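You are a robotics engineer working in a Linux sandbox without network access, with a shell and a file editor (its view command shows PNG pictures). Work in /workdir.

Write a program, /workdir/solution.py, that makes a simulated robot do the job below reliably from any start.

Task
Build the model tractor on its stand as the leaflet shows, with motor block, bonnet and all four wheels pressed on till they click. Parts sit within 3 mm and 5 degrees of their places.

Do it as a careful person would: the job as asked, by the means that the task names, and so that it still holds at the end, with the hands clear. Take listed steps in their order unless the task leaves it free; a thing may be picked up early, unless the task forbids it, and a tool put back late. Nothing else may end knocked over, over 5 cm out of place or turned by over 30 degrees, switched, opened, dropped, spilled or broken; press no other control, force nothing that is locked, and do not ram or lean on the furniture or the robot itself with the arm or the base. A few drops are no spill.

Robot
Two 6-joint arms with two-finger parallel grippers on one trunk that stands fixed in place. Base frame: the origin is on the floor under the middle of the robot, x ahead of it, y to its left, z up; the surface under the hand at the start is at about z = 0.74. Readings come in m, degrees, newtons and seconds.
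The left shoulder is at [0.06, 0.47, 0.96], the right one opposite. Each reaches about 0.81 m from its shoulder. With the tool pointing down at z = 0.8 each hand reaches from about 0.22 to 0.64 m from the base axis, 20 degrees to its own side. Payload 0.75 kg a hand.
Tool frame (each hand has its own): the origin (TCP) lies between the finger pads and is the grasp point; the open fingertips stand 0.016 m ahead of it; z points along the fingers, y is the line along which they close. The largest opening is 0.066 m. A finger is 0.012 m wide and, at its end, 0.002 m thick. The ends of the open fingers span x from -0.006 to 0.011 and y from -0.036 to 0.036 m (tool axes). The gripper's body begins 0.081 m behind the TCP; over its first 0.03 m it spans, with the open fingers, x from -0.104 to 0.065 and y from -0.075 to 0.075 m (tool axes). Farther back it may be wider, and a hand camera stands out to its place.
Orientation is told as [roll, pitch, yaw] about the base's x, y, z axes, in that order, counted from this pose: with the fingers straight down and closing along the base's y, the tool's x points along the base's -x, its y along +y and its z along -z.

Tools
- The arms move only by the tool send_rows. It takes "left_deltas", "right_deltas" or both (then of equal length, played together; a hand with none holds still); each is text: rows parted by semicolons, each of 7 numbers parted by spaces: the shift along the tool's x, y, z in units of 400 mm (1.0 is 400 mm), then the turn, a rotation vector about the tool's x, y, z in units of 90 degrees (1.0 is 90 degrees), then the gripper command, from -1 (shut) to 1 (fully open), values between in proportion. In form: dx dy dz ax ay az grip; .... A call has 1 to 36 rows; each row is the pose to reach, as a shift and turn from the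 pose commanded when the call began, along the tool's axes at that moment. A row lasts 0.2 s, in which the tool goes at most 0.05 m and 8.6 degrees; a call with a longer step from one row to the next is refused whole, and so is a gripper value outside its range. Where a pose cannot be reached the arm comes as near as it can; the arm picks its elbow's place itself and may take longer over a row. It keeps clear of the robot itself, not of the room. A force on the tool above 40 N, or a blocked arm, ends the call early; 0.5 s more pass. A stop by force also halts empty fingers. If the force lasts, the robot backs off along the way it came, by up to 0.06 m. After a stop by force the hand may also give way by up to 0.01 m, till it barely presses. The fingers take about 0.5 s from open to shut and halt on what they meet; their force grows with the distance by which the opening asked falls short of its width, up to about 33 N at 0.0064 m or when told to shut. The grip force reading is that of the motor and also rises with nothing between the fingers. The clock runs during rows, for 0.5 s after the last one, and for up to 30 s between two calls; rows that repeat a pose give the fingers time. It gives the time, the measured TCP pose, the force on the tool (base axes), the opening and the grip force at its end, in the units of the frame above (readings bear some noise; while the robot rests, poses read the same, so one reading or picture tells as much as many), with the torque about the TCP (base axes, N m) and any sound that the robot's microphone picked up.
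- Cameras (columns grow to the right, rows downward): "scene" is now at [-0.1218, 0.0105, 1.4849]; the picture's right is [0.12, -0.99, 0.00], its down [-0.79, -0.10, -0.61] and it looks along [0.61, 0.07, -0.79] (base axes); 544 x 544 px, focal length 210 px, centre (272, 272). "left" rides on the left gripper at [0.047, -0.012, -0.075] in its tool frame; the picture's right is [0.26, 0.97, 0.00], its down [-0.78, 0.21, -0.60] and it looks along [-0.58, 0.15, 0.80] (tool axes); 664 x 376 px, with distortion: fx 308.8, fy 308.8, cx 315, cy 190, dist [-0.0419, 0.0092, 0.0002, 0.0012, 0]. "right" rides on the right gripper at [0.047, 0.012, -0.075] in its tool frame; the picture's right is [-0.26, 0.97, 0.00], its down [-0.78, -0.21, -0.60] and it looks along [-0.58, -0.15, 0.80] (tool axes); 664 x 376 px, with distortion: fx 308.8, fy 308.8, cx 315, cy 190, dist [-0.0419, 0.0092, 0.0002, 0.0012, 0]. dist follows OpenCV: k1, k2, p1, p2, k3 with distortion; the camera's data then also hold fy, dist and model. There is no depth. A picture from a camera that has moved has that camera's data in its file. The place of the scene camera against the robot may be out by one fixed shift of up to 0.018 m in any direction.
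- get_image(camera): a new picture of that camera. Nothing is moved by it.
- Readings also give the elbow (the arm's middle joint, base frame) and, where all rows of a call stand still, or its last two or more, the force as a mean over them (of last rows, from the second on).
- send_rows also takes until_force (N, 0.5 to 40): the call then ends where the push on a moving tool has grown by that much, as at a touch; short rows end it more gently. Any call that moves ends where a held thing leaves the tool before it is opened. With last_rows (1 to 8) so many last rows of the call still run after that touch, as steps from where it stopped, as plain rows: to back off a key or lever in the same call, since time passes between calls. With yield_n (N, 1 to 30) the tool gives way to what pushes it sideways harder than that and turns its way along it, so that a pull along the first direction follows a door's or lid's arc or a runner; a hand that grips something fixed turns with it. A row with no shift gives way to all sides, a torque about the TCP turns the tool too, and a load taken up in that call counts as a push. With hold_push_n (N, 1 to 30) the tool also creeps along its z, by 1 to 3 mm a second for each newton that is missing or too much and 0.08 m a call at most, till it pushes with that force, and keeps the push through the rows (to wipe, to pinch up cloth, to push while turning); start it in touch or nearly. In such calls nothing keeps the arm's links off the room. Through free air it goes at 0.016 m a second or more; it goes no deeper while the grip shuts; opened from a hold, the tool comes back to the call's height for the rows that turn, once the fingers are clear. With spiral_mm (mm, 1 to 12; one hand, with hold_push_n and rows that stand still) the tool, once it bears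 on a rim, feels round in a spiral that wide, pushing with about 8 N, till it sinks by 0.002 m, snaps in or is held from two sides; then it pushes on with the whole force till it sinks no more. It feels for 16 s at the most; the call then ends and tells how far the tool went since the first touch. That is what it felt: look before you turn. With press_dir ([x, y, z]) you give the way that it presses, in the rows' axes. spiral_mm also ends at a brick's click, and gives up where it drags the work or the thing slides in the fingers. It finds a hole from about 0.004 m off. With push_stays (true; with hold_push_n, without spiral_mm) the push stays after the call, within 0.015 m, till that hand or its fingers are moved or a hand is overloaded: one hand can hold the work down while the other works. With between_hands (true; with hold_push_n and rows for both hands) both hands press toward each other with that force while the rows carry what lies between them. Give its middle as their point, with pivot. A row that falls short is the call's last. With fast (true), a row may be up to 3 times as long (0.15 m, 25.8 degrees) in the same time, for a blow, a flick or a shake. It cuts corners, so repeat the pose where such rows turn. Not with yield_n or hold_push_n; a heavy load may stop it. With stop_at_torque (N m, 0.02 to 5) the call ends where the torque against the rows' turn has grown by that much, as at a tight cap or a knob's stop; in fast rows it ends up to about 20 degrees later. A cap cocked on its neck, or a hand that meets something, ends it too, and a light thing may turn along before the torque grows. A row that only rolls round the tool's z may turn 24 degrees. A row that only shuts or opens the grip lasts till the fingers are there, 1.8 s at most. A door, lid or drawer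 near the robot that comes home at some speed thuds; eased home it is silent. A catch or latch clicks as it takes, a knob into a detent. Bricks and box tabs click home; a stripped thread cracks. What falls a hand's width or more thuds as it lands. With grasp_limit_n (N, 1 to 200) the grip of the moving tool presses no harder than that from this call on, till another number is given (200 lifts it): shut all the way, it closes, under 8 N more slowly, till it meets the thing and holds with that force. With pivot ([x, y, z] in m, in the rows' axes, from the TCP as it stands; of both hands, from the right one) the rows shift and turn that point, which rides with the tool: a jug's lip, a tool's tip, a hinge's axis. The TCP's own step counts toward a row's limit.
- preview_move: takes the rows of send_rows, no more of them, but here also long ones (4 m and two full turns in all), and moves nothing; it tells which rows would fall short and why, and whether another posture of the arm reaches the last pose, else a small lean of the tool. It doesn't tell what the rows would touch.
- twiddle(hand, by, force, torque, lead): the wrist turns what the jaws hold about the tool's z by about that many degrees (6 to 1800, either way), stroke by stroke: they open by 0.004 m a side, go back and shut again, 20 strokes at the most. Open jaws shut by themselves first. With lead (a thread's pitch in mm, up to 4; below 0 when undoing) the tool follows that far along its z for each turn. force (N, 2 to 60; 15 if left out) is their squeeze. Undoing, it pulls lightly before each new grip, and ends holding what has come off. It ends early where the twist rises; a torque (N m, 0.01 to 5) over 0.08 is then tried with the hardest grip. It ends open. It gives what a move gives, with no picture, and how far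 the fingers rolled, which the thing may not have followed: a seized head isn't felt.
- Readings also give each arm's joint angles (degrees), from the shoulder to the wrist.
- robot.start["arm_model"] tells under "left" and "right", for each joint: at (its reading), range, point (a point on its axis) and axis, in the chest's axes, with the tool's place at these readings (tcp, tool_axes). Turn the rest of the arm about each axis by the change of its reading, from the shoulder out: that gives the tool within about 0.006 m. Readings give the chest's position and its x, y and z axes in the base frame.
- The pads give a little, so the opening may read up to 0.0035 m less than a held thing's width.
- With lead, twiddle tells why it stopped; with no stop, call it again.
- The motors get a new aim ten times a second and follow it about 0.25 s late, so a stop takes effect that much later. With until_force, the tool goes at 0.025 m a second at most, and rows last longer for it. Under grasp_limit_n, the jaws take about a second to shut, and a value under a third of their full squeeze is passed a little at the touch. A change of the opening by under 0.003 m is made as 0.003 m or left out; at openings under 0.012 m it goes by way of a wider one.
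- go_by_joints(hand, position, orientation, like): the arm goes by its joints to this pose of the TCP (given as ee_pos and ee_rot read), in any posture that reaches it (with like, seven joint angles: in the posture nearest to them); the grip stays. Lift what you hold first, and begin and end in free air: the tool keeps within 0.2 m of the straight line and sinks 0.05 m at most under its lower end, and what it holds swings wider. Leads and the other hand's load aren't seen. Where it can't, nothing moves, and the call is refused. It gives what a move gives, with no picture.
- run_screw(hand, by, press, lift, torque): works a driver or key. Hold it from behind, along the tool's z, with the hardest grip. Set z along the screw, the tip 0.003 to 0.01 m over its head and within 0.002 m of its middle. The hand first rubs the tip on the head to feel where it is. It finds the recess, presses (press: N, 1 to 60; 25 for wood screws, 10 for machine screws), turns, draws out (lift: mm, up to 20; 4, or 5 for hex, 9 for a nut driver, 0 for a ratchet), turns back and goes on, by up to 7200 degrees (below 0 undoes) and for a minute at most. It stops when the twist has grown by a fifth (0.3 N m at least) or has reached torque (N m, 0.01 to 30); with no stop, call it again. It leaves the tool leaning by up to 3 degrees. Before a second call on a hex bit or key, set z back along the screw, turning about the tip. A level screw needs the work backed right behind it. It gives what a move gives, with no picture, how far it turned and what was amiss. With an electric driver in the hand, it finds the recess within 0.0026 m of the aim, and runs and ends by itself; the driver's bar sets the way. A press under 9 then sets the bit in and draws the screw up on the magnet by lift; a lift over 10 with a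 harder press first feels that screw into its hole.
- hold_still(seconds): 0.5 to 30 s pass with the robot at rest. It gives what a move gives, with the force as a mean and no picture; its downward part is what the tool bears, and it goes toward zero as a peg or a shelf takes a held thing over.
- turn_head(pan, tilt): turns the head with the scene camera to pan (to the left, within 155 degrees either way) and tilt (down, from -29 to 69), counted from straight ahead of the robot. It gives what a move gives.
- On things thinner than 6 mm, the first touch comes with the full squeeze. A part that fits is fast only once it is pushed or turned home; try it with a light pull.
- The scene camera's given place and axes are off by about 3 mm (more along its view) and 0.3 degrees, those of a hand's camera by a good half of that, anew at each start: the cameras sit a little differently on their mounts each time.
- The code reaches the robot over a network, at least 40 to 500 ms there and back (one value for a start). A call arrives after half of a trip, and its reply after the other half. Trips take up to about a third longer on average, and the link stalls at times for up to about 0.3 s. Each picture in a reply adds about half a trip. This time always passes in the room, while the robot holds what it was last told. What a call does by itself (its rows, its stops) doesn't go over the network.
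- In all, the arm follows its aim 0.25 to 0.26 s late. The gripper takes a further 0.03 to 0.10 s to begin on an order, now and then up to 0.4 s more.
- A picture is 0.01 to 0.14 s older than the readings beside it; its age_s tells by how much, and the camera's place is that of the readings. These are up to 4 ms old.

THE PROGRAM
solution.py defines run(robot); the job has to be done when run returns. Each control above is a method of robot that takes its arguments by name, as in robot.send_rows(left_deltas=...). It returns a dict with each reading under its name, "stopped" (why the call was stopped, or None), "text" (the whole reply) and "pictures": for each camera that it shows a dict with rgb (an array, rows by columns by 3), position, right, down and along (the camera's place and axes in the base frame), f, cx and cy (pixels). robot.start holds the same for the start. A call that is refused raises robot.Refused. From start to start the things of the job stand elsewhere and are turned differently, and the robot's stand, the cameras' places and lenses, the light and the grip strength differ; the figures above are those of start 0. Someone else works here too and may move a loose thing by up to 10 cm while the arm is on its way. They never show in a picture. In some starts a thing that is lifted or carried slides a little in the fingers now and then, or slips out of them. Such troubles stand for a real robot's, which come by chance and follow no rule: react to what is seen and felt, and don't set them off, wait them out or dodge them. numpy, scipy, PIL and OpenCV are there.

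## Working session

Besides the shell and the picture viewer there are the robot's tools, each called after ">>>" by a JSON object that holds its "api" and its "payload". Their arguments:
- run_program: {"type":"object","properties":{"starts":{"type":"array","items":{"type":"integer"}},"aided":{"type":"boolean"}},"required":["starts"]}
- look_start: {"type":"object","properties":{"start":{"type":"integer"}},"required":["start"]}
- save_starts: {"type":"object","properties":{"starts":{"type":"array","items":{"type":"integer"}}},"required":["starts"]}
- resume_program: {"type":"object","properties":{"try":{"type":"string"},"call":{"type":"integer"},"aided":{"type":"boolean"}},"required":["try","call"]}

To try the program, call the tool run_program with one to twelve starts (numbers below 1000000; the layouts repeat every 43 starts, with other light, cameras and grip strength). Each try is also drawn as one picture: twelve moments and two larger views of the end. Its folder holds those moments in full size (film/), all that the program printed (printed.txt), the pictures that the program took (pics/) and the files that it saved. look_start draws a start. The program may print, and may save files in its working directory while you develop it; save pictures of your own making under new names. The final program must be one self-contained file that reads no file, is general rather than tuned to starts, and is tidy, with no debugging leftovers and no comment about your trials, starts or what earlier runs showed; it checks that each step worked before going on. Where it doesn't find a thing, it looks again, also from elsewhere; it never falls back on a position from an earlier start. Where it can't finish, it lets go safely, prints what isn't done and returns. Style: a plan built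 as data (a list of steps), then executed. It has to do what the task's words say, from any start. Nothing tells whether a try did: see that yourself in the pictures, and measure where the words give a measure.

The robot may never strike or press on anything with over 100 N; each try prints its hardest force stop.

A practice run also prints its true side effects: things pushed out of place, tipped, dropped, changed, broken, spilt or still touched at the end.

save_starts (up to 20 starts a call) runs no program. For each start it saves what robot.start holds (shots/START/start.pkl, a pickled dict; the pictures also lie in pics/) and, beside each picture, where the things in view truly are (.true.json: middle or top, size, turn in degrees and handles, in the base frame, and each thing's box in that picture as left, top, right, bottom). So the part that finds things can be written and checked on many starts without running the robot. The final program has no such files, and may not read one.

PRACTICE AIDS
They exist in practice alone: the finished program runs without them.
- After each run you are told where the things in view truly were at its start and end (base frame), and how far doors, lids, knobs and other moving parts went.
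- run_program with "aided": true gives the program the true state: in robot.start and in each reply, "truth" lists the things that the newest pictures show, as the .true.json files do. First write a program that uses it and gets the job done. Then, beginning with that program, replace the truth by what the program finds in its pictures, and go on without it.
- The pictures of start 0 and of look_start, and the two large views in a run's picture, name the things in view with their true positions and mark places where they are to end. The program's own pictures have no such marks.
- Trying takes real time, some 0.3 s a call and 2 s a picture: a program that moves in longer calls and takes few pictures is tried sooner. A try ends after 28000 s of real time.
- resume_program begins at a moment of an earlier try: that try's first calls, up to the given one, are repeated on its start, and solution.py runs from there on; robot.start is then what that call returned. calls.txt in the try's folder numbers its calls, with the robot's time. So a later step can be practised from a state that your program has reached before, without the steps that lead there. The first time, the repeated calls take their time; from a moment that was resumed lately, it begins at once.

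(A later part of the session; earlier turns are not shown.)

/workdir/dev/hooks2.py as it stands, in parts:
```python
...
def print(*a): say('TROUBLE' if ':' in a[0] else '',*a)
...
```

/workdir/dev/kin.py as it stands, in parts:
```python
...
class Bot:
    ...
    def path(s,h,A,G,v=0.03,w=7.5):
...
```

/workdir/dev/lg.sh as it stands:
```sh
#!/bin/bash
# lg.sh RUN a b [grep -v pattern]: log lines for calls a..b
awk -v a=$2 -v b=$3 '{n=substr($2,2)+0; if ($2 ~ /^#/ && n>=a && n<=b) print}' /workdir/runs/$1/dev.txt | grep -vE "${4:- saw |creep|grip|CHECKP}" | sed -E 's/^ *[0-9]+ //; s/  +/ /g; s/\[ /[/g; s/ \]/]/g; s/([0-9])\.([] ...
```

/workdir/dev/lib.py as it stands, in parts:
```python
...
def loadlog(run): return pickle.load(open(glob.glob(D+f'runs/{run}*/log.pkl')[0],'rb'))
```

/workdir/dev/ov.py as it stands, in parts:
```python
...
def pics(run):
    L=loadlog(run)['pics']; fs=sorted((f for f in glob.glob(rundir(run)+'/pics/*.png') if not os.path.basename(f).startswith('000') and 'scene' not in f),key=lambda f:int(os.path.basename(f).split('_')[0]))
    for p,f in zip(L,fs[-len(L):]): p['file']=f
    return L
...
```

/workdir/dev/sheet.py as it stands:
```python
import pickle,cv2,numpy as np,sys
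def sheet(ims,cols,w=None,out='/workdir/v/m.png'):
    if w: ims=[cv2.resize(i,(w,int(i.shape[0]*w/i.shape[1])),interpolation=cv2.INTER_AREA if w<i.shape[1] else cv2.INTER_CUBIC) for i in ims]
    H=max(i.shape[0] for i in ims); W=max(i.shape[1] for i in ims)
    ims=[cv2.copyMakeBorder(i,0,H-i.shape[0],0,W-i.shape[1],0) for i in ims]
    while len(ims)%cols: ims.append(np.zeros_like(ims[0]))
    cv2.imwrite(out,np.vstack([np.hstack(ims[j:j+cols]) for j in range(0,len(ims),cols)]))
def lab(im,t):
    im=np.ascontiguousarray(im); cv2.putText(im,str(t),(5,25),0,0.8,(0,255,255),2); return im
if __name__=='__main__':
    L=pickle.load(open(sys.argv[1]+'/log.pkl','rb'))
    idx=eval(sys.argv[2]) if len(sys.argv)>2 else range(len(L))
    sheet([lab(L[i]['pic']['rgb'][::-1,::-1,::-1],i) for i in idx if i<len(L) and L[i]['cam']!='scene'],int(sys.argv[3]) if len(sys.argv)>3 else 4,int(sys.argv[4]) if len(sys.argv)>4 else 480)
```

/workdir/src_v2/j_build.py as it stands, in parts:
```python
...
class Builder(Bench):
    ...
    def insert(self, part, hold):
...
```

View /workdir/v/m.png

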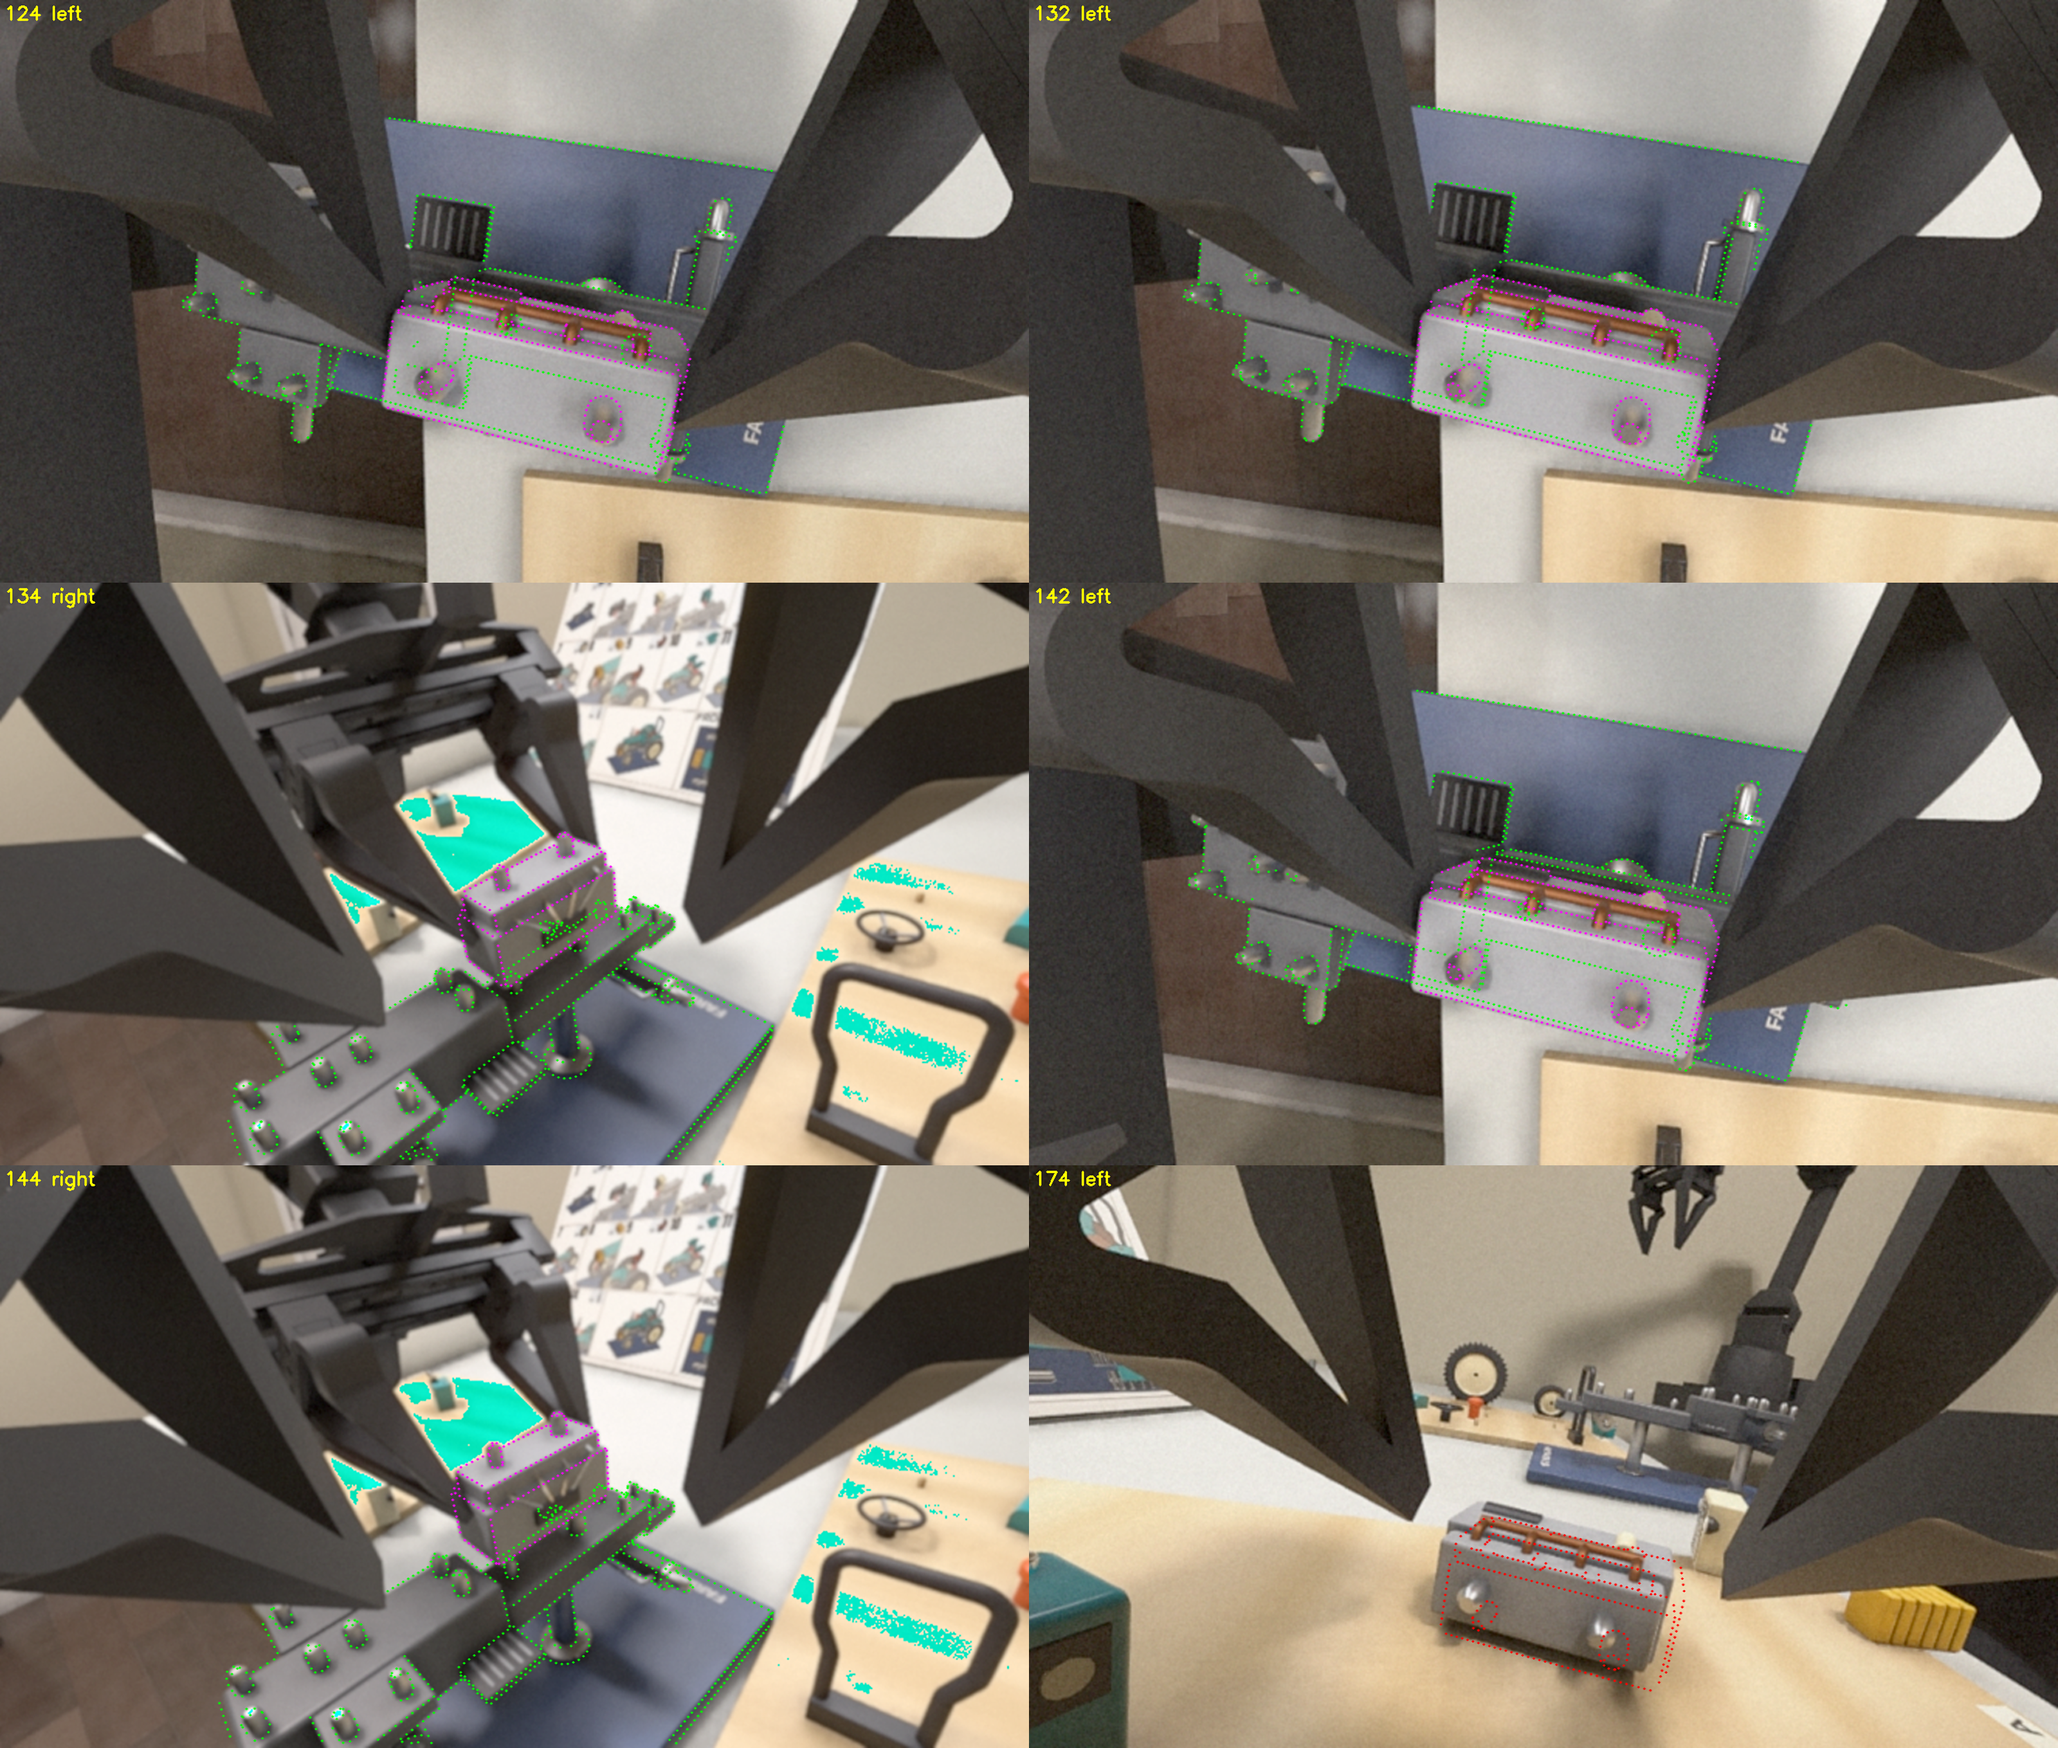

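```bash
cd /workdir; cat src/d_vision.py; cat dev/lib.py
```

```text
# ---------------------------------------------------------------- pictures

TABLE, BOARD = 740.0, 749.0


class Picture:
    """A camera picture with its lens, its colours measured against white, and where it was taken from."""

    def __init__(self, data):
        self.rgb = np.array(data['rgb'], np.float32)
        self.height, self.width = self.rgb.shape[:2]
        self.focal = data['f']
        self.matrix = np.array([[data['f'], 0, data['cx']], [0, data.get('fy', data['f']), data['cy']], [0, 0, 1.0]])
        self.lens = np.array(data.get('dist', np.zeros(5)), float)
        self.read_pose = squared_up([data['right'], data['down'], data['along']], np.array(data['position']) * 1000)
        self.pose = self.read_pose
        self.white = np.full(3, 200.0, np.float32)
        self.blocked = np.full((self.height, self.width), np.inf, np.float32)

    def project(self, points):
        """Pixels of points given in the camera's axes."""
        flat = points[..., :2] / np.maximum(points[..., 2:], 1.0)
        x, y = flat[..., 0], flat[..., 1]
        k1, k2, p1, p2, k3 = self.lens
        r = np.minimum(x * x + y * y, 3.0)
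        swell = 1 + r * (k1 + r * (k2 + r * k3))
        bent = np.stack([x * swell + 2 * p1 * x * y + p2 * (r + 2 * x * x),
                         y * swell + 2 * p2 * x * y + p1 * (r + 2 * y * y)], -1)
        return bent * self.matrix.diagonal()[:2] + self.matrix[:2, 2]

    def rays(self, pixels):
        flat = cv2.undistortPoints(np.asarray(pixels, float).reshape(-1, 1, 2), self.matrix, self.lens)[:, 0]
        return unit(np.c_[flat, np.ones(len(flat))])

    def shows(self, pixels, distance=1000.0, margin=3):
        """Which pixels lie in the picture and, at that distance, are not behind anything known."""
        u = np.clip(np.rint(pixels[..., 0]).astype(int), 0, self.width - 1)
        v = np.clip(np.rint(pixels[..., 1]).astype(int), 0, self.height - 1)
        inside = (u >= margin) & (u < self.width - margin) & (v >= margin) & (v < self.height - margin)
        return inside & (self.blocked[v, u] > distance)

    def block(self, model, where):
        """Notes how far away a known thing is in each pixel that it covers."""
        in_camera = inverse(self.pose) @ where
        corners = self.project(apply(in_camera, model.corners))
        left, top = np.maximum(corners.min(0) - 8, 0).astype(int)
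        right, bottom = np.minimum(corners.max(0) + 8, (self.width, self.height)).astype(int)
        if right > left + 2 and bottom > top + 2 and apply(in_camera, model.corners)[:, 2].max() > 0:
            grid = np.mgrid[top:bottom:2, left:right:2][::-1].transpose(1, 2, 0) + 0.5
            depth = model.cast(inverse(in_camera)[:3, 3], self.rays(grid) @ in_camera[:3, :3])[0].astype(np.float32)
            depth = depth.reshape(grid.shape[:2]).repeat(2, 0).repeat(2, 1)[:bottom - top, :right - left]
            patch = self.blocked[top:bottom, left:right]
            np.minimum(patch, cv2.erode(depth, np.ones((5, 5))), out=patch)

    def without(self, things):
        """A copy in which these things count as blocking the view."""
        picture = copy.copy(self)
        picture.blocked = self.blocked.copy()
        for thing in things:
            picture.block(thing.model, thing.pose)
        return picture

    def pixels_of(self, points):
        return self.project(apply(inverse(self.pose), points))

    def ground(self, pixels, height=TABLE):
        """Where the rays through these pixels meet a level plane."""
        rays = self.rays(pixels) @ self.pose[:3, :3].T
        return self.pose[:3, 3] + rays * ((height - self.pose[2, 3]) / np.minimum(rays[:, 2:], -0.01))

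    def grid(self, step):
        return np.mgrid[step // 2:self.height:step, step // 2:self.width:step][::-1].transpose(1, 2, 0)

    def sample(self, pixels):
        return cv2.remap(self.rgb, pixels.astype(np.float32), None, cv2.INTER_LINEAR, borderMode=cv2.BORDER_REPLICATE)

    def restore_red(self):
        """Where the red is clipped, gives warm colours the red that goes with their green and blue."""
        red, green, blue = np.moveaxis(self.rgb / self.white, -1, 0)
        warmth = np.clip(0.6 * np.log((green + 0.05) / (blue + 0.05)), 0, 0.15)
        clipped = np.clip((self.rgb[..., 0] - 238) / 10, 0, 1)
        self.rgb[..., 0] += clipped * np.maximum(green * np.exp(warmth) - red, 0) * self.white[0]

    def tones(self, rgb):
        """Log brightness and two log colour ratios against white."""
        r, g, b = np.moveaxis(np.log((rgb + 6) / (self.white + 6) + 0.03), -1, 0)
        return np.stack([(r + g + b) / 3, r - g, g - b], -1)


def likeness(tones, colours, shade=0.0):
    """From 0 to 1: how well tones fit the colours with these indices, which may lie in some shade."""
    miss = tones - COLOUR_MEANS[colours]
    miss[..., 0] -= np.clip(miss[..., 0], -shade, 0)
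    miss /= COLOUR_SPREADS[colours]
    return (1 + (miss * miss).sum(-1) / 8) ** -3


def colour_evidence(tones):
    """For each colour, the log odds against the table and the boards."""
    fits = likeness(tones[..., None, :], np.arange(len(COLOURS))) * COLOUR_PEAKS
    return np.log((fits + 0.02) / (fits[..., -2:].max(-1, keepdims=True) + 0.02)).astype(np.float32)


@dataclass
class Edges:
    """Visible edge points of a model, in its own axes, with the colours on either side."""
    points: np.ndarray
    across: np.ndarray
    inner: np.ndarray
    outer: np.ndarray
    trust: np.ndarray
    source: tuple


def visible_edges(picture, model, in_camera, others=(), spacing=3.0):
    """others: (model, pose in the camera) of things that may hide the model or lie behind it."""
    eye = inverse(in_camera)[:3, 3]
    points, across, outline, edge, share = model.edges(eye, spacing / picture.focal)
    seen = apply(in_camera, points)
    keep = picture.shows(picture.project(seen), np.linalg.norm(seen, axis=1) - 1.5) & (seen[:, 2] > 25)
    points, across, outline, edge, share = (a[keep] for a in (points, across, outline, edge, share))
    owner = model.owner[edge]
    rays = points + across * 0.2 - eye
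    distance = np.linalg.norm(rays, axis=1)
    rays = unit(rays)
    depth, hit, normal = model.cast(eye, rays, owner)
    inner, outer = model.colours[owner], np.where(hit < 0, -1, model.colours[hit])
    for other, other_in_camera in others:
        relative = inverse(other_in_camera) @ in_camera
        other_depth, other_hit, _ = other.cast(apply(relative, eye), rays @ relative[:3, :3].T)
        outer = np.where(other_depth < depth, other.colours[other_hit], outer)
        depth = np.minimum(depth, other_depth)
    outer = np.where(outline, outer, inner)
    flush = np.einsum('eij,ej->ei', model.sides[edge], normal).max(1) > 0.9
    seam = outline & (outer == inner) & (depth < distance + 1.5) & flush
    keep = (depth > distance - 0.8 - model.radii[owner]) & ~seam
    trust = np.where(outer == inner, np.where(outline, 0.5, 0.35), 1.0)
    return Edges(points[keep], across[keep], inner[keep], outer[keep], trust[keep], (edge[keep], share[keep]))


def match_edges(picture, edges, in_camera, span):
    """Seeks each edge within span pixels across itself. Gives the offsets, their worth and their Jacobian."""
    seen = apply(in_camera, edges.points)
    pixels = picture.project(seen)
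    nudged = [picture.project(seen + axis * 0.01) for axis in in_camera[:3, :3].T]
    moves = (np.stack(nudged, -1) - pixels[..., None]) / 0.01
    sight = unit(edges.points - inverse(in_camera)[:3, 3])
    along = unit(np.einsum('nij,nj->ni', moves, np.cross(sight, edges.across)))
    normal = along[:, ::-1] * [1, -1]
    normal *= np.sign(np.einsum('ni,nij,nj->n', normal, moves, edges.across))[:, None]
    steps = np.arange(-span - 3, span + 4)
    line = pixels[:, None] + normal[:, None] * steps[:, None]
    rgb = sum(picture.sample(line + along[:, None] * side) for side in (-1.2, 0, 1.2)) / 3
    slope = np.linalg.norm(rgb[:, 2:] - rgb[:, :-2], axis=2)[:, 1:-1]
    before, here, after = slope[:, :-2], slope[:, 1:-1], slope[:, 2:]
    fine = 0.5 * (before - after) / np.minimum(before - 2 * here + after, -1e-6)
    offsets = steps[3:-3] + np.clip(fine, -0.5, 0.5)
    contrast = here / (rgb[:, 3:-3].mean(2) + 40)
    worth = contrast ** 2 / (contrast ** 2 + 0.15 ** 2) * ((here >= before) & (here > after))
    tones = picture.tones(rgb)
    inside = likeness(tones, edges.inner[:, None], 0.7)
    outside = np.where(edges.outer[:, None] < 0, 1 - 0.8 * likeness(tones, edges.inner[:, None]),
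                       likeness(tones, edges.outer[:, None], 0.7))
    worth *= (0.1 + 0.9 * np.sqrt(inside[:, 1:-5])) * (0.1 + 0.9 * np.sqrt(outside[:, 5:-1]))
    worth *= picture.shows(line[:, 3:-3], np.linalg.norm(seen, axis=1)[:, None] - 1.5)
    best = (worth * np.exp(-(offsets / span) ** 2)).argmax(1)
    rows = np.arange(len(best))
    gradient = np.einsum('ni,nij->nj', normal, moves)
    return offsets[rows, best], worth[rows, best], np.c_[gradient, np.cross(edges.points, gradient)]


@dataclass
class Fit:
    """A model's pose in the camera, how firmly the edges hold it, and the share of them that was found."""
    in_camera: np.ndarray
    information: np.ndarray
    support: float
    edges: int


def fit_edges(picture, model, expected, covariance, spans, start=None, others=(), more_pictures=()):
    """Draws the model onto the picture's edges, held toward the expected pose by the covariance."""
    fit = Fit(expected if start is None else start, np.zeros((6, 6)), 0.0, 0)
    prior = np.linalg.inv(covariance)
    for span in spans:
        matches = []
        for view in (picture, *more_pictures):
            in_view = inverse(view.pose) @ picture.pose @ fit.in_camera
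            edges = visible_edges(view, model, in_view, others)
            if len(edges.points) >= 8:
                matches.append((*match_edges(view, edges, in_view, span), edges.trust))
        if not matches:
            return Fit(fit.in_camera, np.zeros((6, 6)), 0.0, 0)
        offsets, worth, jacobian, trust = map(np.concatenate, zip(*matches))
        worth = worth * trust
        pull = prior @ untwist(inverse(fit.in_camera) @ expected)
        step = np.zeros(6)
        for pass_number in range(1, 6):
            weights = worth / (1 + ((offsets - jacobian @ step) / max(0.8, span / pass_number)) ** 2) ** 2
            weights *= 2 / np.sqrt(1 + weights.sum() / 4)
            information = (jacobian.T * weights) @ jacobian
            step = np.linalg.solve(information + prior + spread(0.1, 60), (jacobian.T * weights) @ offsets + pull)
        found = worth * np.exp(-(offsets - jacobian @ step) ** 2 / 1.5)
        fit = Fit(fit.in_camera @ twist(step), information, found.sum() / trust.sum(), len(worth))
    return fit


# ---------------------------------------------------------------- searching a picture


def edge_field(image, scale):
    """Edge strength from 0 to 1 as a vector at twice the edge's angle."""
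    across, down = (cv2.Sobel(image, cv2.CV_32F, dx, 1 - dx, scale=0.25) for dx in (1, 0))
    strength = (across * across + down * down).sum(2) + scale ** 2
    return np.dstack([(across * across - down * down).sum(2), 2 * (across * down).sum(2)]) / strength[..., None]


class Window:
    """The picture round one line of sight, as evidence for each colour and for edges."""

    def __init__(self, picture, centre, half_width, cell):
        self.axes, self.cell = swing(Z, unit(centre)), float(cell)
        self.half, self.pitch = int(half_width / cell), cell / np.linalg.norm(centre)
        steps = np.arange(-self.half, self.half + 1) * self.pitch
        self.rays = apply(self.axes, unit(np.dstack([*np.meshgrid(steps, steps), np.ones((len(steps),) * 2)])))
        pixels = picture.project(self.rays * 1000)
        blurred = cv2.GaussianBlur(picture.rgb, (0, 0), max(0.5, 0.45 * self.pitch * picture.focal))
        rgb = cv2.remap(blurred, pixels.astype(np.float32), None, cv2.INTER_LINEAR)
        shown = cv2.erode(picture.shows(pixels, np.linalg.norm(centre) + 150).astype(np.float32), None)[..., None]
        self.evidence = colour_evidence(picture.tones(rgb)) * shown
        self.edges = cv2.GaussianBlur(edge_field(np.log(rgb + 40), 0.15) * shown, (0, 0), 0.7)

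    def match(self, model, in_camera, slide=True):
        """The best score for the model, slid across the window if asked, and its pose there."""
        middle = apply(in_camera, model.middle)
        reach = min(self.half, int(model.reach / np.linalg.norm(middle) / self.pitch) + 3) if slide else self.half
        if slide:
            in_camera = swing(unit(middle), self.axes[:3, 2]) @ in_camera
        rays = self.rays[self.half - reach:self.half + reach + 1, self.half - reach:self.half + reach + 1]
        _, hit, normal = model.cast(inverse(in_camera)[:3, 3], rays.reshape(-1, 3) @ in_camera[:3, :3])
        colour = np.where(hit < 0, -1, model.colours[hit]).reshape(rays.shape[:2])
        used = np.unique(model.colours)
        layers = (colour[..., None] == used).astype(np.float32)
        drawing = np.dstack([layers, 0.25 * normal.reshape(rays.shape) * (colour[..., None] >= 0)]).astype(np.float32)
        template = np.dstack([layers * self.cell ** 2, edge_field(drawing, 0.4) * self.cell * 12])
        image = np.dstack([self.evidence[..., used], self.edges])
        scores = sum(cv2.matchTemplate(image[..., i], template[..., i], cv2.TM_CCORR) for i in range(image.shape[2]))
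        row, column = np.unravel_index(scores.argmax(), scores.shape)
        return scores.max(), swing(self.axes[:3, 2], self.rays[row + reach, column + reach]) @ in_camera
import pickle,sys,os,time,json,glob,types
D='/workdir/'
def src(*pre):
    return ''.join(open(f).read() for f in sorted(glob.glob(D+'src/*.py')) if os.path.basename(f)[0] in pre or not pre)
sys.path.insert(0,D+'dev')
from sheet import sheet,lab
def loadlog(run): return pickle.load(open(glob.glob(D+f'runs/{run}*/log.pkl')[0],'rb'))
```

```bash
cd /workdir; export OMP_NUM_THREADS=1 OPENBLAS_NUM_THREADS=1; cat > dev/t1.py <<'E'
import sys; sys.path.insert(0,'/workdir/dev')
from ov import *
L={p['call']:p for p in pics('013_start3')}
for t in L[124]['truth']: print(t)
E
python3 dev/t1.py | cut -c1-330 | head -5
```

```text
{'name': 'tractor chassis on its stand', 'centre': [0.352, -0.061, 0.783], 'size': [0.124, 0.21, 0.088], 'yaw': 81.0, 'tilt': 1, 'foot_top_z': [0.737, 0.829]}
{'name': 'radiator grille', 'centre': [0.397, 0.112, 0.764], 'size': [0.043, 0.016, 0.03], 'yaw': 67.0, 'tilt': 0, 'foot_top_z': [0.749, 0.779]}
{'name': 'dash and fuel tank', 'centre': [0.557, 0.236, 0.771], 'size': [0.03, 0.023, 0.044], 'yaw': 61.0, 'tilt': 0, 'foot_top_z': [0.749, 0.793]}
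{'name': 'steering wheel', 'centre': [0.532, -0.171, 0.757], 'size': [0.032, 0.032, 0.017], 'yaw': 53.0, 'tilt': 0, 'foot_top_z': [0.749, 0.766]}
{'name': 'exhaust stack', 'centre': [0.637, -0.121, 0.764], 'size': [0.012, 0.012, 0.048], 'yaw': -110.0, 'tilt': 0, 'foot_top_z': [0.74, 0.788]}
```

```bash
cd /workdir; export OMP_NUM_THREADS=1 OPENBLAS_NUM_THREADS=1; cat > dev/t1.py <<'E'
import sys; sys.path.insert(0,'/workdir/dev')
from ov import *
for run in ('013_start2','013_start3','013_start4','013_start9'):
    last=None
    for p in loadlog(run)['pics']:
        for t in p['truth'] or []:
            if 'chassis' in t['name']:
                k=(tuple(t['centre']),t['yaw'],t['tilt'],tuple(t['foot_top_z']))
                if k!=last and p['call']<700: print(run[4:],p['call'],k)
                last=k
L={p['call']:p for p in loadlog('013_start3')['pics']}
for c in (124,132,134,142,144): print(c,[(t['name'][:10],t['centre'],t['yaw'],t['tilt']) for t in L[c]['truth'] if 'motor' in t['name'] or 'chassis' in t['name']])
E
python3 dev/t1.py | cut -c1-200 | awk 'NR<70'; grep -h "^ *[0-9]* #[0-9]* stand" runs/013*/dev.txt
```

```text
start2 3 ((0.468, -0.015, 0.784), -90.0, 0, (0.74, 0.828))
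start2 74 ((0.349, -0.02, 0.784), -91.0, 0, (0.74, 0.828))
start2 253 ((0.35, -0.02, 0.784), -91.0, 0, (0.74, 0.828))
start2 284 ((0.349, -0.019, 0.784), -91.0, 0, (0.74, 0.828))
start2 360 ((0.339, -0.054, 0.784), -102.0, 0, (0.74, 0.828))
start2 387 ((0.335, -0.059, 0.785), -106.0, 1, (0.74, 0.831))
start2 389 ((0.343, -0.045, 0.784), -96.0, 0, (0.74, 0.828))
start2 541 ((0.34, -0.011, 0.784), -107.0, 0, (0.74, 0.828))
start2 633 ((0.339, -0.012, 0.784), -107.0, 1, (0.738, 0.83))
start2 636 ((0.34, -0.011, 0.784), -107.0, 0, (0.74, 0.828))
start2 690 ((0.34, -0.01, 0.784), -106.0, 0, (0.74, 0.828))
start3 3 ((0.543, 0.013, 0.784), 84.0, 0, (0.74, 0.828))
start3 75 ((0.352, -0.061, 0.783), 81.0, 1, (0.737, 0.829))
start3 442 ((0.331, -0.041, 0.783), 78.0, 1, (0.737, 0.829))
start3 453 ((0.372, 0.043, 0.784), 61.0, 0, (0.74, 0.828))
start3 468 ((0.365, 0.048, 0.788), 62.0, 4, (0.739, 0.836))
start3 472 ((0.372, -0.013, 0.784), 80.0, 1, (0.738, 0.831))
start3 507 ((0.364, -0.025, 0.783), 89.0, 1, (0.737, 0.828))
start4 3 ((0.502, 0.037, 0.784), -113.0, 0, (0.74, 0.828))
start4 74 ((0.367, 0.026, 0.784), -113.0, 0, (0.74, 0.828))
start4 331 ((0.367, 0.027, 0.784), -113.0, 0, (0.74, 0.828))
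start4 337 ((0.384, -0.079, 0.784), -94.0, 0, (0.74, 0.828))
start9 3 ((0.466, -0.004, 0.784), -98.0, 0, (0.74, 0.828))
start9 72 ((0.355, -0.008, 0.783), -98.0, 1, (0.737, 0.829))
start9 193 ((0.354, -0.007, 0.783), -98.0, 1, (0.737, 0.829))
start9 234 ((0.354, -0.006, 0.783), -98.0, 1, (0.737, 0.829))
start9 283 ((0.354, -0.007, 0.783), -98.0, 1, (0.737, 0.828))
start9 291 ((0.354, -0.007, 0.783), -98.0, 1, (0.737, 0.829))
start9 328 ((0.34, -0.063, 0.783), -93.0, 1, (0.737, 0.828))
start9 343 ((0.335, -0.065, 0.785), -95.0, 4, (0.733, 0.837))
start9 352 ((0.335, -0.065, 0.783), -98.0, 1, (0.737, 0.828))
start9 354 ((0.335, -0.065, 0.783), -98.0, 1, (0.737, 0.829))
start9 367 ((0.332, -0.066, 0.785), -99.0, 4, (0.732, 0.837))
start9 369 ((0.344, -0.054, 0.783), -94.0, 1, (0.737, 0.828))
start9 503 ((0.346, -0.057, 0.783), -97.0, 1, (0.737, 0.829))
start9 543 ((0.345, -0.058, 0.783), -96.0, 1, (0.737, 0.828))
start9 550 ((0.339, -0.043, 0.783), -99.0, 1, (0.737, 0.829))
start9 591 ((0.336, -0.047, 0.783), -96.0, 1, (0.737, 0.829))
start9 604 ((0.332, -0.052, 0.783), -92.0, 1, (0.737, 0.828))
start9 607 ((0.337, -0.047, 0.783), -91.0, 1, (0.737, 0.828))
124 [('tractor ch', [0.352, -0.061, 0.783], 81.0, 1), ('grey motor', [0.372, -0.064, 0.845], 80.0, 1)]
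132 [('tractor ch', [0.352, -0.061, 0.783], 81.0, 1), ('grey motor', [0.372, -0.067, 0.839], 80.0, 2)]
134 [('tractor ch', [0.352, -0.061, 0.783], 81.0, 1), ('grey motor', [0.372, -0.068, 0.842], 80.0, 2)]
142 [('tractor ch', [0.352, -0.061, 0.783], 81.0, 1), ('grey motor', [0.374, -0.064, 0.84], 81.0, 2)]
144 [('tractor ch', [0.352, -0.061, 0.783], 81.0, 1), ('grey motor', [0.374, -0.064, 0.842], 81.0, 2)]
 103 #55 stand [471.5  -18.44 739.97] 179.07 -> [350.   -18.44 739.97] front 256.0
  90 #55 stand [539.58  15.2  739.95] -6.25 -> [367.   -44.8  739.95] front 295.0
  99 #55 stand [505.17  34.98 739.94] 156.99 -> [373.    24.98 739.94] front 301.0
  98 #55 stand [466.85  -1.04 739.89] 172.25 -> [373.    -1.04 739.89] front 301.0
```

```bash
cd /workdir; grep -E "=====|TROUBLE|FAILED" runs/013_start9/dev.txt | cut -c6-100 | head -40; dev/lg.sh 013_start9 55 345 " saw |creep|grip|CHECKP|ways|< pick [a-z]|=====" 190
```

```text
#0 ===== 0 find the chassis and the parts
#55 ===== 1 draw the stand within reach
#75 ===== 2 fit the motor block
#134 ===== 3 fit the grille
#165 ===== 4 fit the dash
#196 ===== 5 fit the bonnet
#251 TROUBLE fit the bonnet: the bonnet does not go on
#288 ===== 6 fit the left rear wheel
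#322 TROUBLE fit the left rear wheel: there is no free way for the hand
#346 TROUBLE fit the left rear wheel: the hand was held up on its way
#380 TROUBLE fit the left rear wheel: the chassis is not where it was
#383 FAILED fit the left rear wheel
#383 ===== 7 fit the right rear wheel
#404 TROUBLE fit the right rear wheel: there is no way to take the rear wheel
#415 TROUBLE fit the right rear wheel: there is no way to take the rear wheel
#426 TROUBLE fit the right rear wheel: there is no way to take the rear wheel
#428 FAILED fit the right rear wheel
#428 ===== 8 fit the left front wheel
#470 ===== 9 fit the right front wheel
#508 TROUBLE fit the right front wheel: the hand was held up on its way
#547 TROUBLE fit the right front wheel: the hand was held up on its way
#615 TROUBLE fit the right front wheel: the chassis is not where it was
#618 FAILED fit the right front wheel
#618 ===== 10 fit the ballast
#678 ===== 11 fit the seat
#735 TROUBLE fit the seat: the seat does not go on
#796 TROUBLE fit the seat: the seat does not go on
#850 TROUBLE fit the seat: the chassis is not where it was
#853 FAILED fit the seat
#853 ===== 12 fit the left mudguard
#887 ===== 13 fit the right mudguard
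#931 TROUBLE fit the right mudguard: the mudguard is not to be seen
#973 TROUBLE fit the right mudguard: the mudguard is not to be seen
#1015 TROUBLE fit the right mudguard: the mudguard is not to be seen
#1018 FAILED fit the right mudguard
#1018 ===== 14 fit the roll bar
#1039 TROUBLE fit the roll bar: there is no way to take the roll bar
#1050 TROUBLE fit the roll bar: there is no way to take the roll bar
#1061 TROUBLE fit the roll bar: there is no way to take the roll bar
#1063 FAILED fit the roll bar
#55 < spot True front wheel@[411 -355 770] tilt92 yaw1
#55 < survey
#55 stand [466.85 -1.04 739.89] 172.25 -> [373 -1.04 739.89] front 301.0
#61 < pick chassis@[466 -2 784] tilt0 yaw172
#75 < refind_chassis
#84 < inspect True motor block@[675 215 754] tilt90 yaw-89 TRUE[2 -3 -0] tilt90 yaw89
#84 < pick Hold(102 left w58 tcp[671 215 766] z[0.7 0.02 -0.71] x[-0.7 -0 -0.7] inpart z[0 -0.7 -0.7] y[-1 0 0] p[-0 14 23])
#90 < pick motor block@[676 215 754] tilt90 yaw-89
#92 < stop Hold(77 left w58 tcp[486 180 772] z[0.62 0.35 -0.71] x[0.6 0.4 0.7] inpart z[-0 -0.7 -0.7] y[-1 0 0] p[0 13 23])
#99 < put motor block@[497 186 769] tilt0 yaw121
#108 < inspect True motor block@[496 188 768] tilt1 yaw121 TRUE[3 -1 -0] tilt0 yaw120
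#108 < pick Hold(0 left w27 tcp[495 194 776] z[-0.01 0 -1] x[0.5 -0.9 -0] inpart z[-0 0 -1] y[-0 1 -0] p[5 -0 26])
#114 < pick motor block@[496 188 768] tilt1 yaw120
#116 FITTING motor block left z [-0.02 0 -1] x [1 -0.1 -0]
#119 f.watch True [-1.4 -1.9 21.5] r[-0.7 0.3 0.1] F [2 -3 2] 
#123 f.push 3 2.0 [0.5 0.1 5.5] r[0 -0.1 0] F [-1 2 1] 
#124 f.push 3 3.5 [1 -0.5 3.6] r[-0.2 -0.3 0.1] F [-1 4 -2] 
#124 f.engage True [1 -0.5 3.6] r[-0.2 -0.3 0.1] F [-1 4 -2] 
#126 f.push 4 1.0 [0.8 -0.3 1.4] r[0.1 -0.2 0.1] F [2 -5 8] 
#128 f.watch True [0.3 0.1 1.2] r[0.1 -0.8 0.1] F [2 -5 6] 
#128 f.slide_on True [0.3 0.1 1.2] r[0.1 -0.8 0.1] F [2 -5 6] 
#129 f.push 9 [0.2 0.3 0.9] r[0.2 -0.8 0.1] F [3 -6 14] 
#130 f.push 12 [0.3 0.5 0.9] r[0.3 -0.7 0.1] F [5 -10 16] 
#131 >> heard: snap
#131 f.push 15 [0.5 0.7 -0.3] r[0.5 -0.5 -0] F [5 -8 19] CLICK
#132 f.press_home True [0.5 0.5 -0.3] r[0.4 -0.6 -0] F [2 -3 5] CLICK
#144 < inspect True grille@[436 229 763] tilt1 yaw114 TRUE[1 -3 1] tilt0 yaw114
#144 < pick Hold(17 left w16 tcp[440 229 789] z[-0.01 0.02 -1] x[-0.9 -0.4 -0] inpart z[-0 0 -1] y[1 0 0] p[0 -3 40])
#150 < pick grille@[436 229 763] tilt0 yaw114
#152 FITTING grille left z [-0.01 -0.01 -1] x [-0.1 -1 0]
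#154 f.watch True [-0.6 -0.4 23.8] r[-0.1 0.3 -0.2] F [1 -2 2] 
#158 f.push 3 2.0 [0.5 -0.7 4] r[0 -0.1 -0] F [1 -4 1] 
#158 f.engage True [0.5 -0.7 4] r[0 -0.1 -0] F [1 -4 1] 
#160 f.push 4 1.0 [0.8 -0.6 -0] r[0.2 -0.1 -0.2] F [-4 6 1] 
#162 f.watch True [0.2 -0.3 0.1] r[-0.1 0.1 -0.1] F [3 -5 5] 
#162 f.slide_on True [0.2 -0.3 0.1] r[-0.1 0.1 -0.1] F [3 -5 5] 
#165 < sits True grille@[289 2 820] tilt1 yaw173 TRUE[2 -1 -1] tilt1 yaw172
#175 < inspect True dash@[446 139 771] tilt0 yaw35 TRUE[2 -2 0] tilt0 yaw35
#175 < pick Hold(5 left w30 tcp[450 141 780] z[0 0 -1] x[-0.8 -0.6 -0] inpart z[-0 -0 -1] y[0 1 0] p[3 0 30])
#181 < pick dash@[446 140 771] tilt1 yaw36
#183 FITTING dash left z [0 -0.01 -1] x [1 -0.1 0]
#185 f.watch True [-3.6 -1.5 22.2] r[-0.6 0.2 0.7] F [-10 16 -2] 
#189 f.push 3 2.0 [1.7 -0.9 1.4] r[-0.1 -0.2 -0.1] F [-2 3 -5] 
#189 f.engage True [1.7 -0.9 1.4] r[-0.1 -0.2 -0.1] F [-2 3 -5] 
#191 f.push 4 1.0 [1.5 -0.2 0.4] r[0.1 -0.1 0.2] F [6 -8 6] 
#193 f.watch True [0.8 -0.4 0.6] r[0 -0 0.5] F [-8 15 -1] 
#193 f.slide_on True [0.8 -0.4 0.6] r[0 -0 0.5] F [-8 15 -1] 
#196 < sits True dash@[375 -8 842] tilt1 yaw173 TRUE[-1 -2 -1] tilt1 yaw172
#205 < inspect True bonnet@[622 -275 762] tilt3 yaw-130 TRUE[-1 -5 -2] tilt0 yaw-130
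#205 < pick Hold(14 right w33 tcp[624 -272 774] z[0.21 0.18 -0.96] x[-0.6 -0.7 -0.3] inpart z[-0.3 -0 -1] y[-0 -1 0] p[-4 0 24])
#211 < pick bonnet@[623 -276 762] tilt3 yaw-129
#213 FITTING bonnet right z [0.26 -0.06 -0.97] x [-1 0.1 -0.3]
#215 f.watch True [1.6 0.7 19.2] r[0.5 -0.3 0.2] F [1 2 2] 
#219 f.push 3 2.0 [-0.4 -1.3 10.3] r[-0.2 0.1 0.2] F [0 3 7] 
#220 f.push 3 3.5 [1.2 -0.5 10.1] r[-0.2 -0.1 -0] F [-0 5 7] 
#221 f.push 3 5.0 [3.9 -1 8] r[-0.2 -0.4 0.2] F [-4 -7 0] 
#221 f.engage False [3.9 -1 8] r[-0.2 -0.4 0.2] F [-4 -7 0] 
#223 f.watch True [2.9 -0.1 16.8] r[-1.4 6.4 0.2] F [0 1 -7] 
#226 f.witness True [1.9 -1.2 19.1] r[-1.7 6.5 0.2] F [3 6 -5] 
#230 f.push 3 2.0 [0.6 -1.6 9.9] r[-0.1 0.1 0.1] F [-4 -7 1] 
#231 f.push 3 3.5 [3.4 -1.2 6.9] r[-0.2 -0.1 0.1] F [-0 1 -2] 
#232 f.push 3 5.0 [3.3 -2.6 5] r[-0.3 -0.1 0.1] F [2 5 1] 
#232 f.engage False [3.3 -2.6 5] r[-0.3 -0.1 0.1] F [2 5 1] 
#234 f.watch True [2.4 -0.8 19.2] r[0.6 5 0.2] F [0 2 -6] 
#236 f.witness True [2.3 -1.7 20.1] r[0.4 5.4 0.1] F [1 2 -6] 
#240 f.push 3 2.0 [1.3 -0.4 10] r[0.1 -0.4 0.2] F [-2 -5 2] 
#241 f.push 3 3.5 [2 -2.2 9.7] r[-0.3 -0.4 0.1] F [1 2 1] 
#242 f.push 3 5.0 [2.2 -1.5 9.2] r[-0.2 -0.4 0.1] F [1 4 -2] 
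#242 f.engage False [2.2 -1.5 9.2] r[-0.2 -0.4 0.1] F [1 4 -2] 
#243 < stop Hold(61 right w33 tcp[462 -294 771] z[-0.05 -0.04 -1] x[0.2 1 -0.1] inpart z[-0.1 0 -1] y[0 -1 -0] p[-6 -0 22])
#251 < put bonnet@[463 -288 763] tilt0 yaw80
#251 TROUBLE fit the bonnet: the bonnet does not go on
#254 < refind_chassis
#262 < inspect True bonnet@[461 -288 762] tilt3 yaw80 TRUE[-1 -3 -2] tilt0 yaw80
#262 < pick Hold(5 right w33 tcp[460 -296 769] z[-0.05 -0.01 -1] x[0.2 1 -0] inpart z[-0 -0 -1] y[-0 -1 -0] p[-8 -0 18])
#269 < pick bonnet@[462 -288 762] tilt3 yaw81
#271 FITTING bonnet right z [0.01 -0.02 -1] x [-1 0.1 -0]
#273 f.watch True [1.9 -0.8 22.5] r[-1.6 -1.9 0.2] F [1 2 3] 
#277 f.push 3 2.0 [0.5 -1.2 10.2] r[-0.2 0.1 0.3] F [3 4 12] 
#278 f.push 3 3.5 [2.4 -1.3 5.5] r[-0 -0.2 0.3] F [-1 -3 4] 
#279 f.push 3 5.0 [2.3 0.7 2.2] r[0.1 -0.4 0.1] F [-5 -8 0] 
#279 f.engage True [2.3 0.7 2.2] r[0.1 -0.4 0.1] F [-5 -8 0] 
#281 f.push 4 1.0 [1.9 0.4 1.5] r[-0 -0.3 0.3] F [1 2 11] 
#283 f.watch True [1.4 -0.5 2.1] r[-0.4 0.5 0.4] F [-4 -7 4] 
#283 f.slide_on True [1.4 -0.5 2.1] r[-0.4 0.5 0.4] F [-4 -7 4] 
#284 f.push 9 [1.3 -0.4 1.8] r[-0.4 0.5 0.4] F [-3 -4 14] 
#285 >> heard: snap
#285 f.push 12 [1.3 -0.1 0.7] r[-0.3 0.5 0.3] F [-0 -1 18] CLICK
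#286 f.press_home True [1.4 -0.3 0.8] r[-0.3 0.5 0.4] F [-4 -9 3] CLICK
#298 < inspect True rear wheel@[515 -357 791] tilt90 yaw1 TRUE[-2 -4 -0] tilt90 yaw-86
#298 < pick Hold(0 right w21 tcp[502 -357 827] z[0.06 -0 -1] x[-1 -0 -0.1] inpart z[-0.9 0.5 0] y[0 -0 -1] p[37 -8 10])
#304 < pick rear wheel@[516 -359 791] tilt90 yaw1
#306 FITTING rear wheel right z [-0.01 -0.02 -1] x [-1 0.1 0]
#308 f.watch True [-1.7 -2.2 31.6] r[0.3 -0.4 0.1] F [1 1 2] 
#310 f.witness True [-2.9 -3.9 32.5] r[-0.2 -0.1 -0.1] F [0 -0 1] 
#313 f.engage True [0.3 -0.3 13.1] r[-0.3 0.1 0.2] F [-8 -9 -0] 
#314 >> right hand out of reach, approached as far as the arm can: row 6 (row 6: the arm would meet the other arm; short by 0.004 m and 0.0 degrees)
#315 >> right hand out of reach, approached as far as the arm can: row 1 (row 1: the arm would meet the other arm; short by 0.005 m and 1.0 degrees)
#315 f.push 4 1.0 [0.1 0 3] r[-0.1 0.1 0.3] F [-8 -9 -1] 
#316 >> right hand out of reach, approached as far as the arm can: row 1 (row 1: the arm would meet the other arm; short by 0.005 m and 1.0 degrees)
#316 f.push 7 2.5 [0.1 -0 2.8] r[-0.1 0.1 0.3] F [-7 -8 -0] 
#317 >> right hand out of reach, approached as far as the arm can: row 2 (row 2: the arm would meet the other arm; short by 0.004 m and 0.0 degrees)
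#318 f.watch True [0.9 -0 2.5] r[0.3 0 0.8] F [-6 -8 -0] 
#318 f.slide_on True [0.9 -0 2.5] r[0.3 0 0.8] F [-6 -8 -0] 
#318 brace (array([-61., -52., 8]), array([-0 , -0.5 , -0.87]))
#322 >> stopped in row 9 (right hand): the force on the tool passed its limit at 40 N (the readings are from after the stop); the commanded pose is now the measured one
#322 TROUBLE fit the left rear wheel: there is no free way for the hand
#324 >> stopped in row 6 (right hand): the force on the tool passed its limit at 40 N (the readings are from after the stop); the commanded pose is now the measured one
#335 < inspect True rear wheel@[398 -117 807] tilt90 yaw-3 TRUE[-1 -1 -2] tilt90 yaw86
#335 < pick Hold(0 right w21 tcp[409 -118 844] z[0.01 -0 -1] x[1 -0.1 0] inpart z[-0.9 -0.5 0] y[0 -0 1] p[37 8 10])
#341 < pick rear wheel@[398 -117 807] tilt90 yaw-3
#343 FITTING rear wheel right z [-0.01 0 -1] x [1 -0.1 -0]
```

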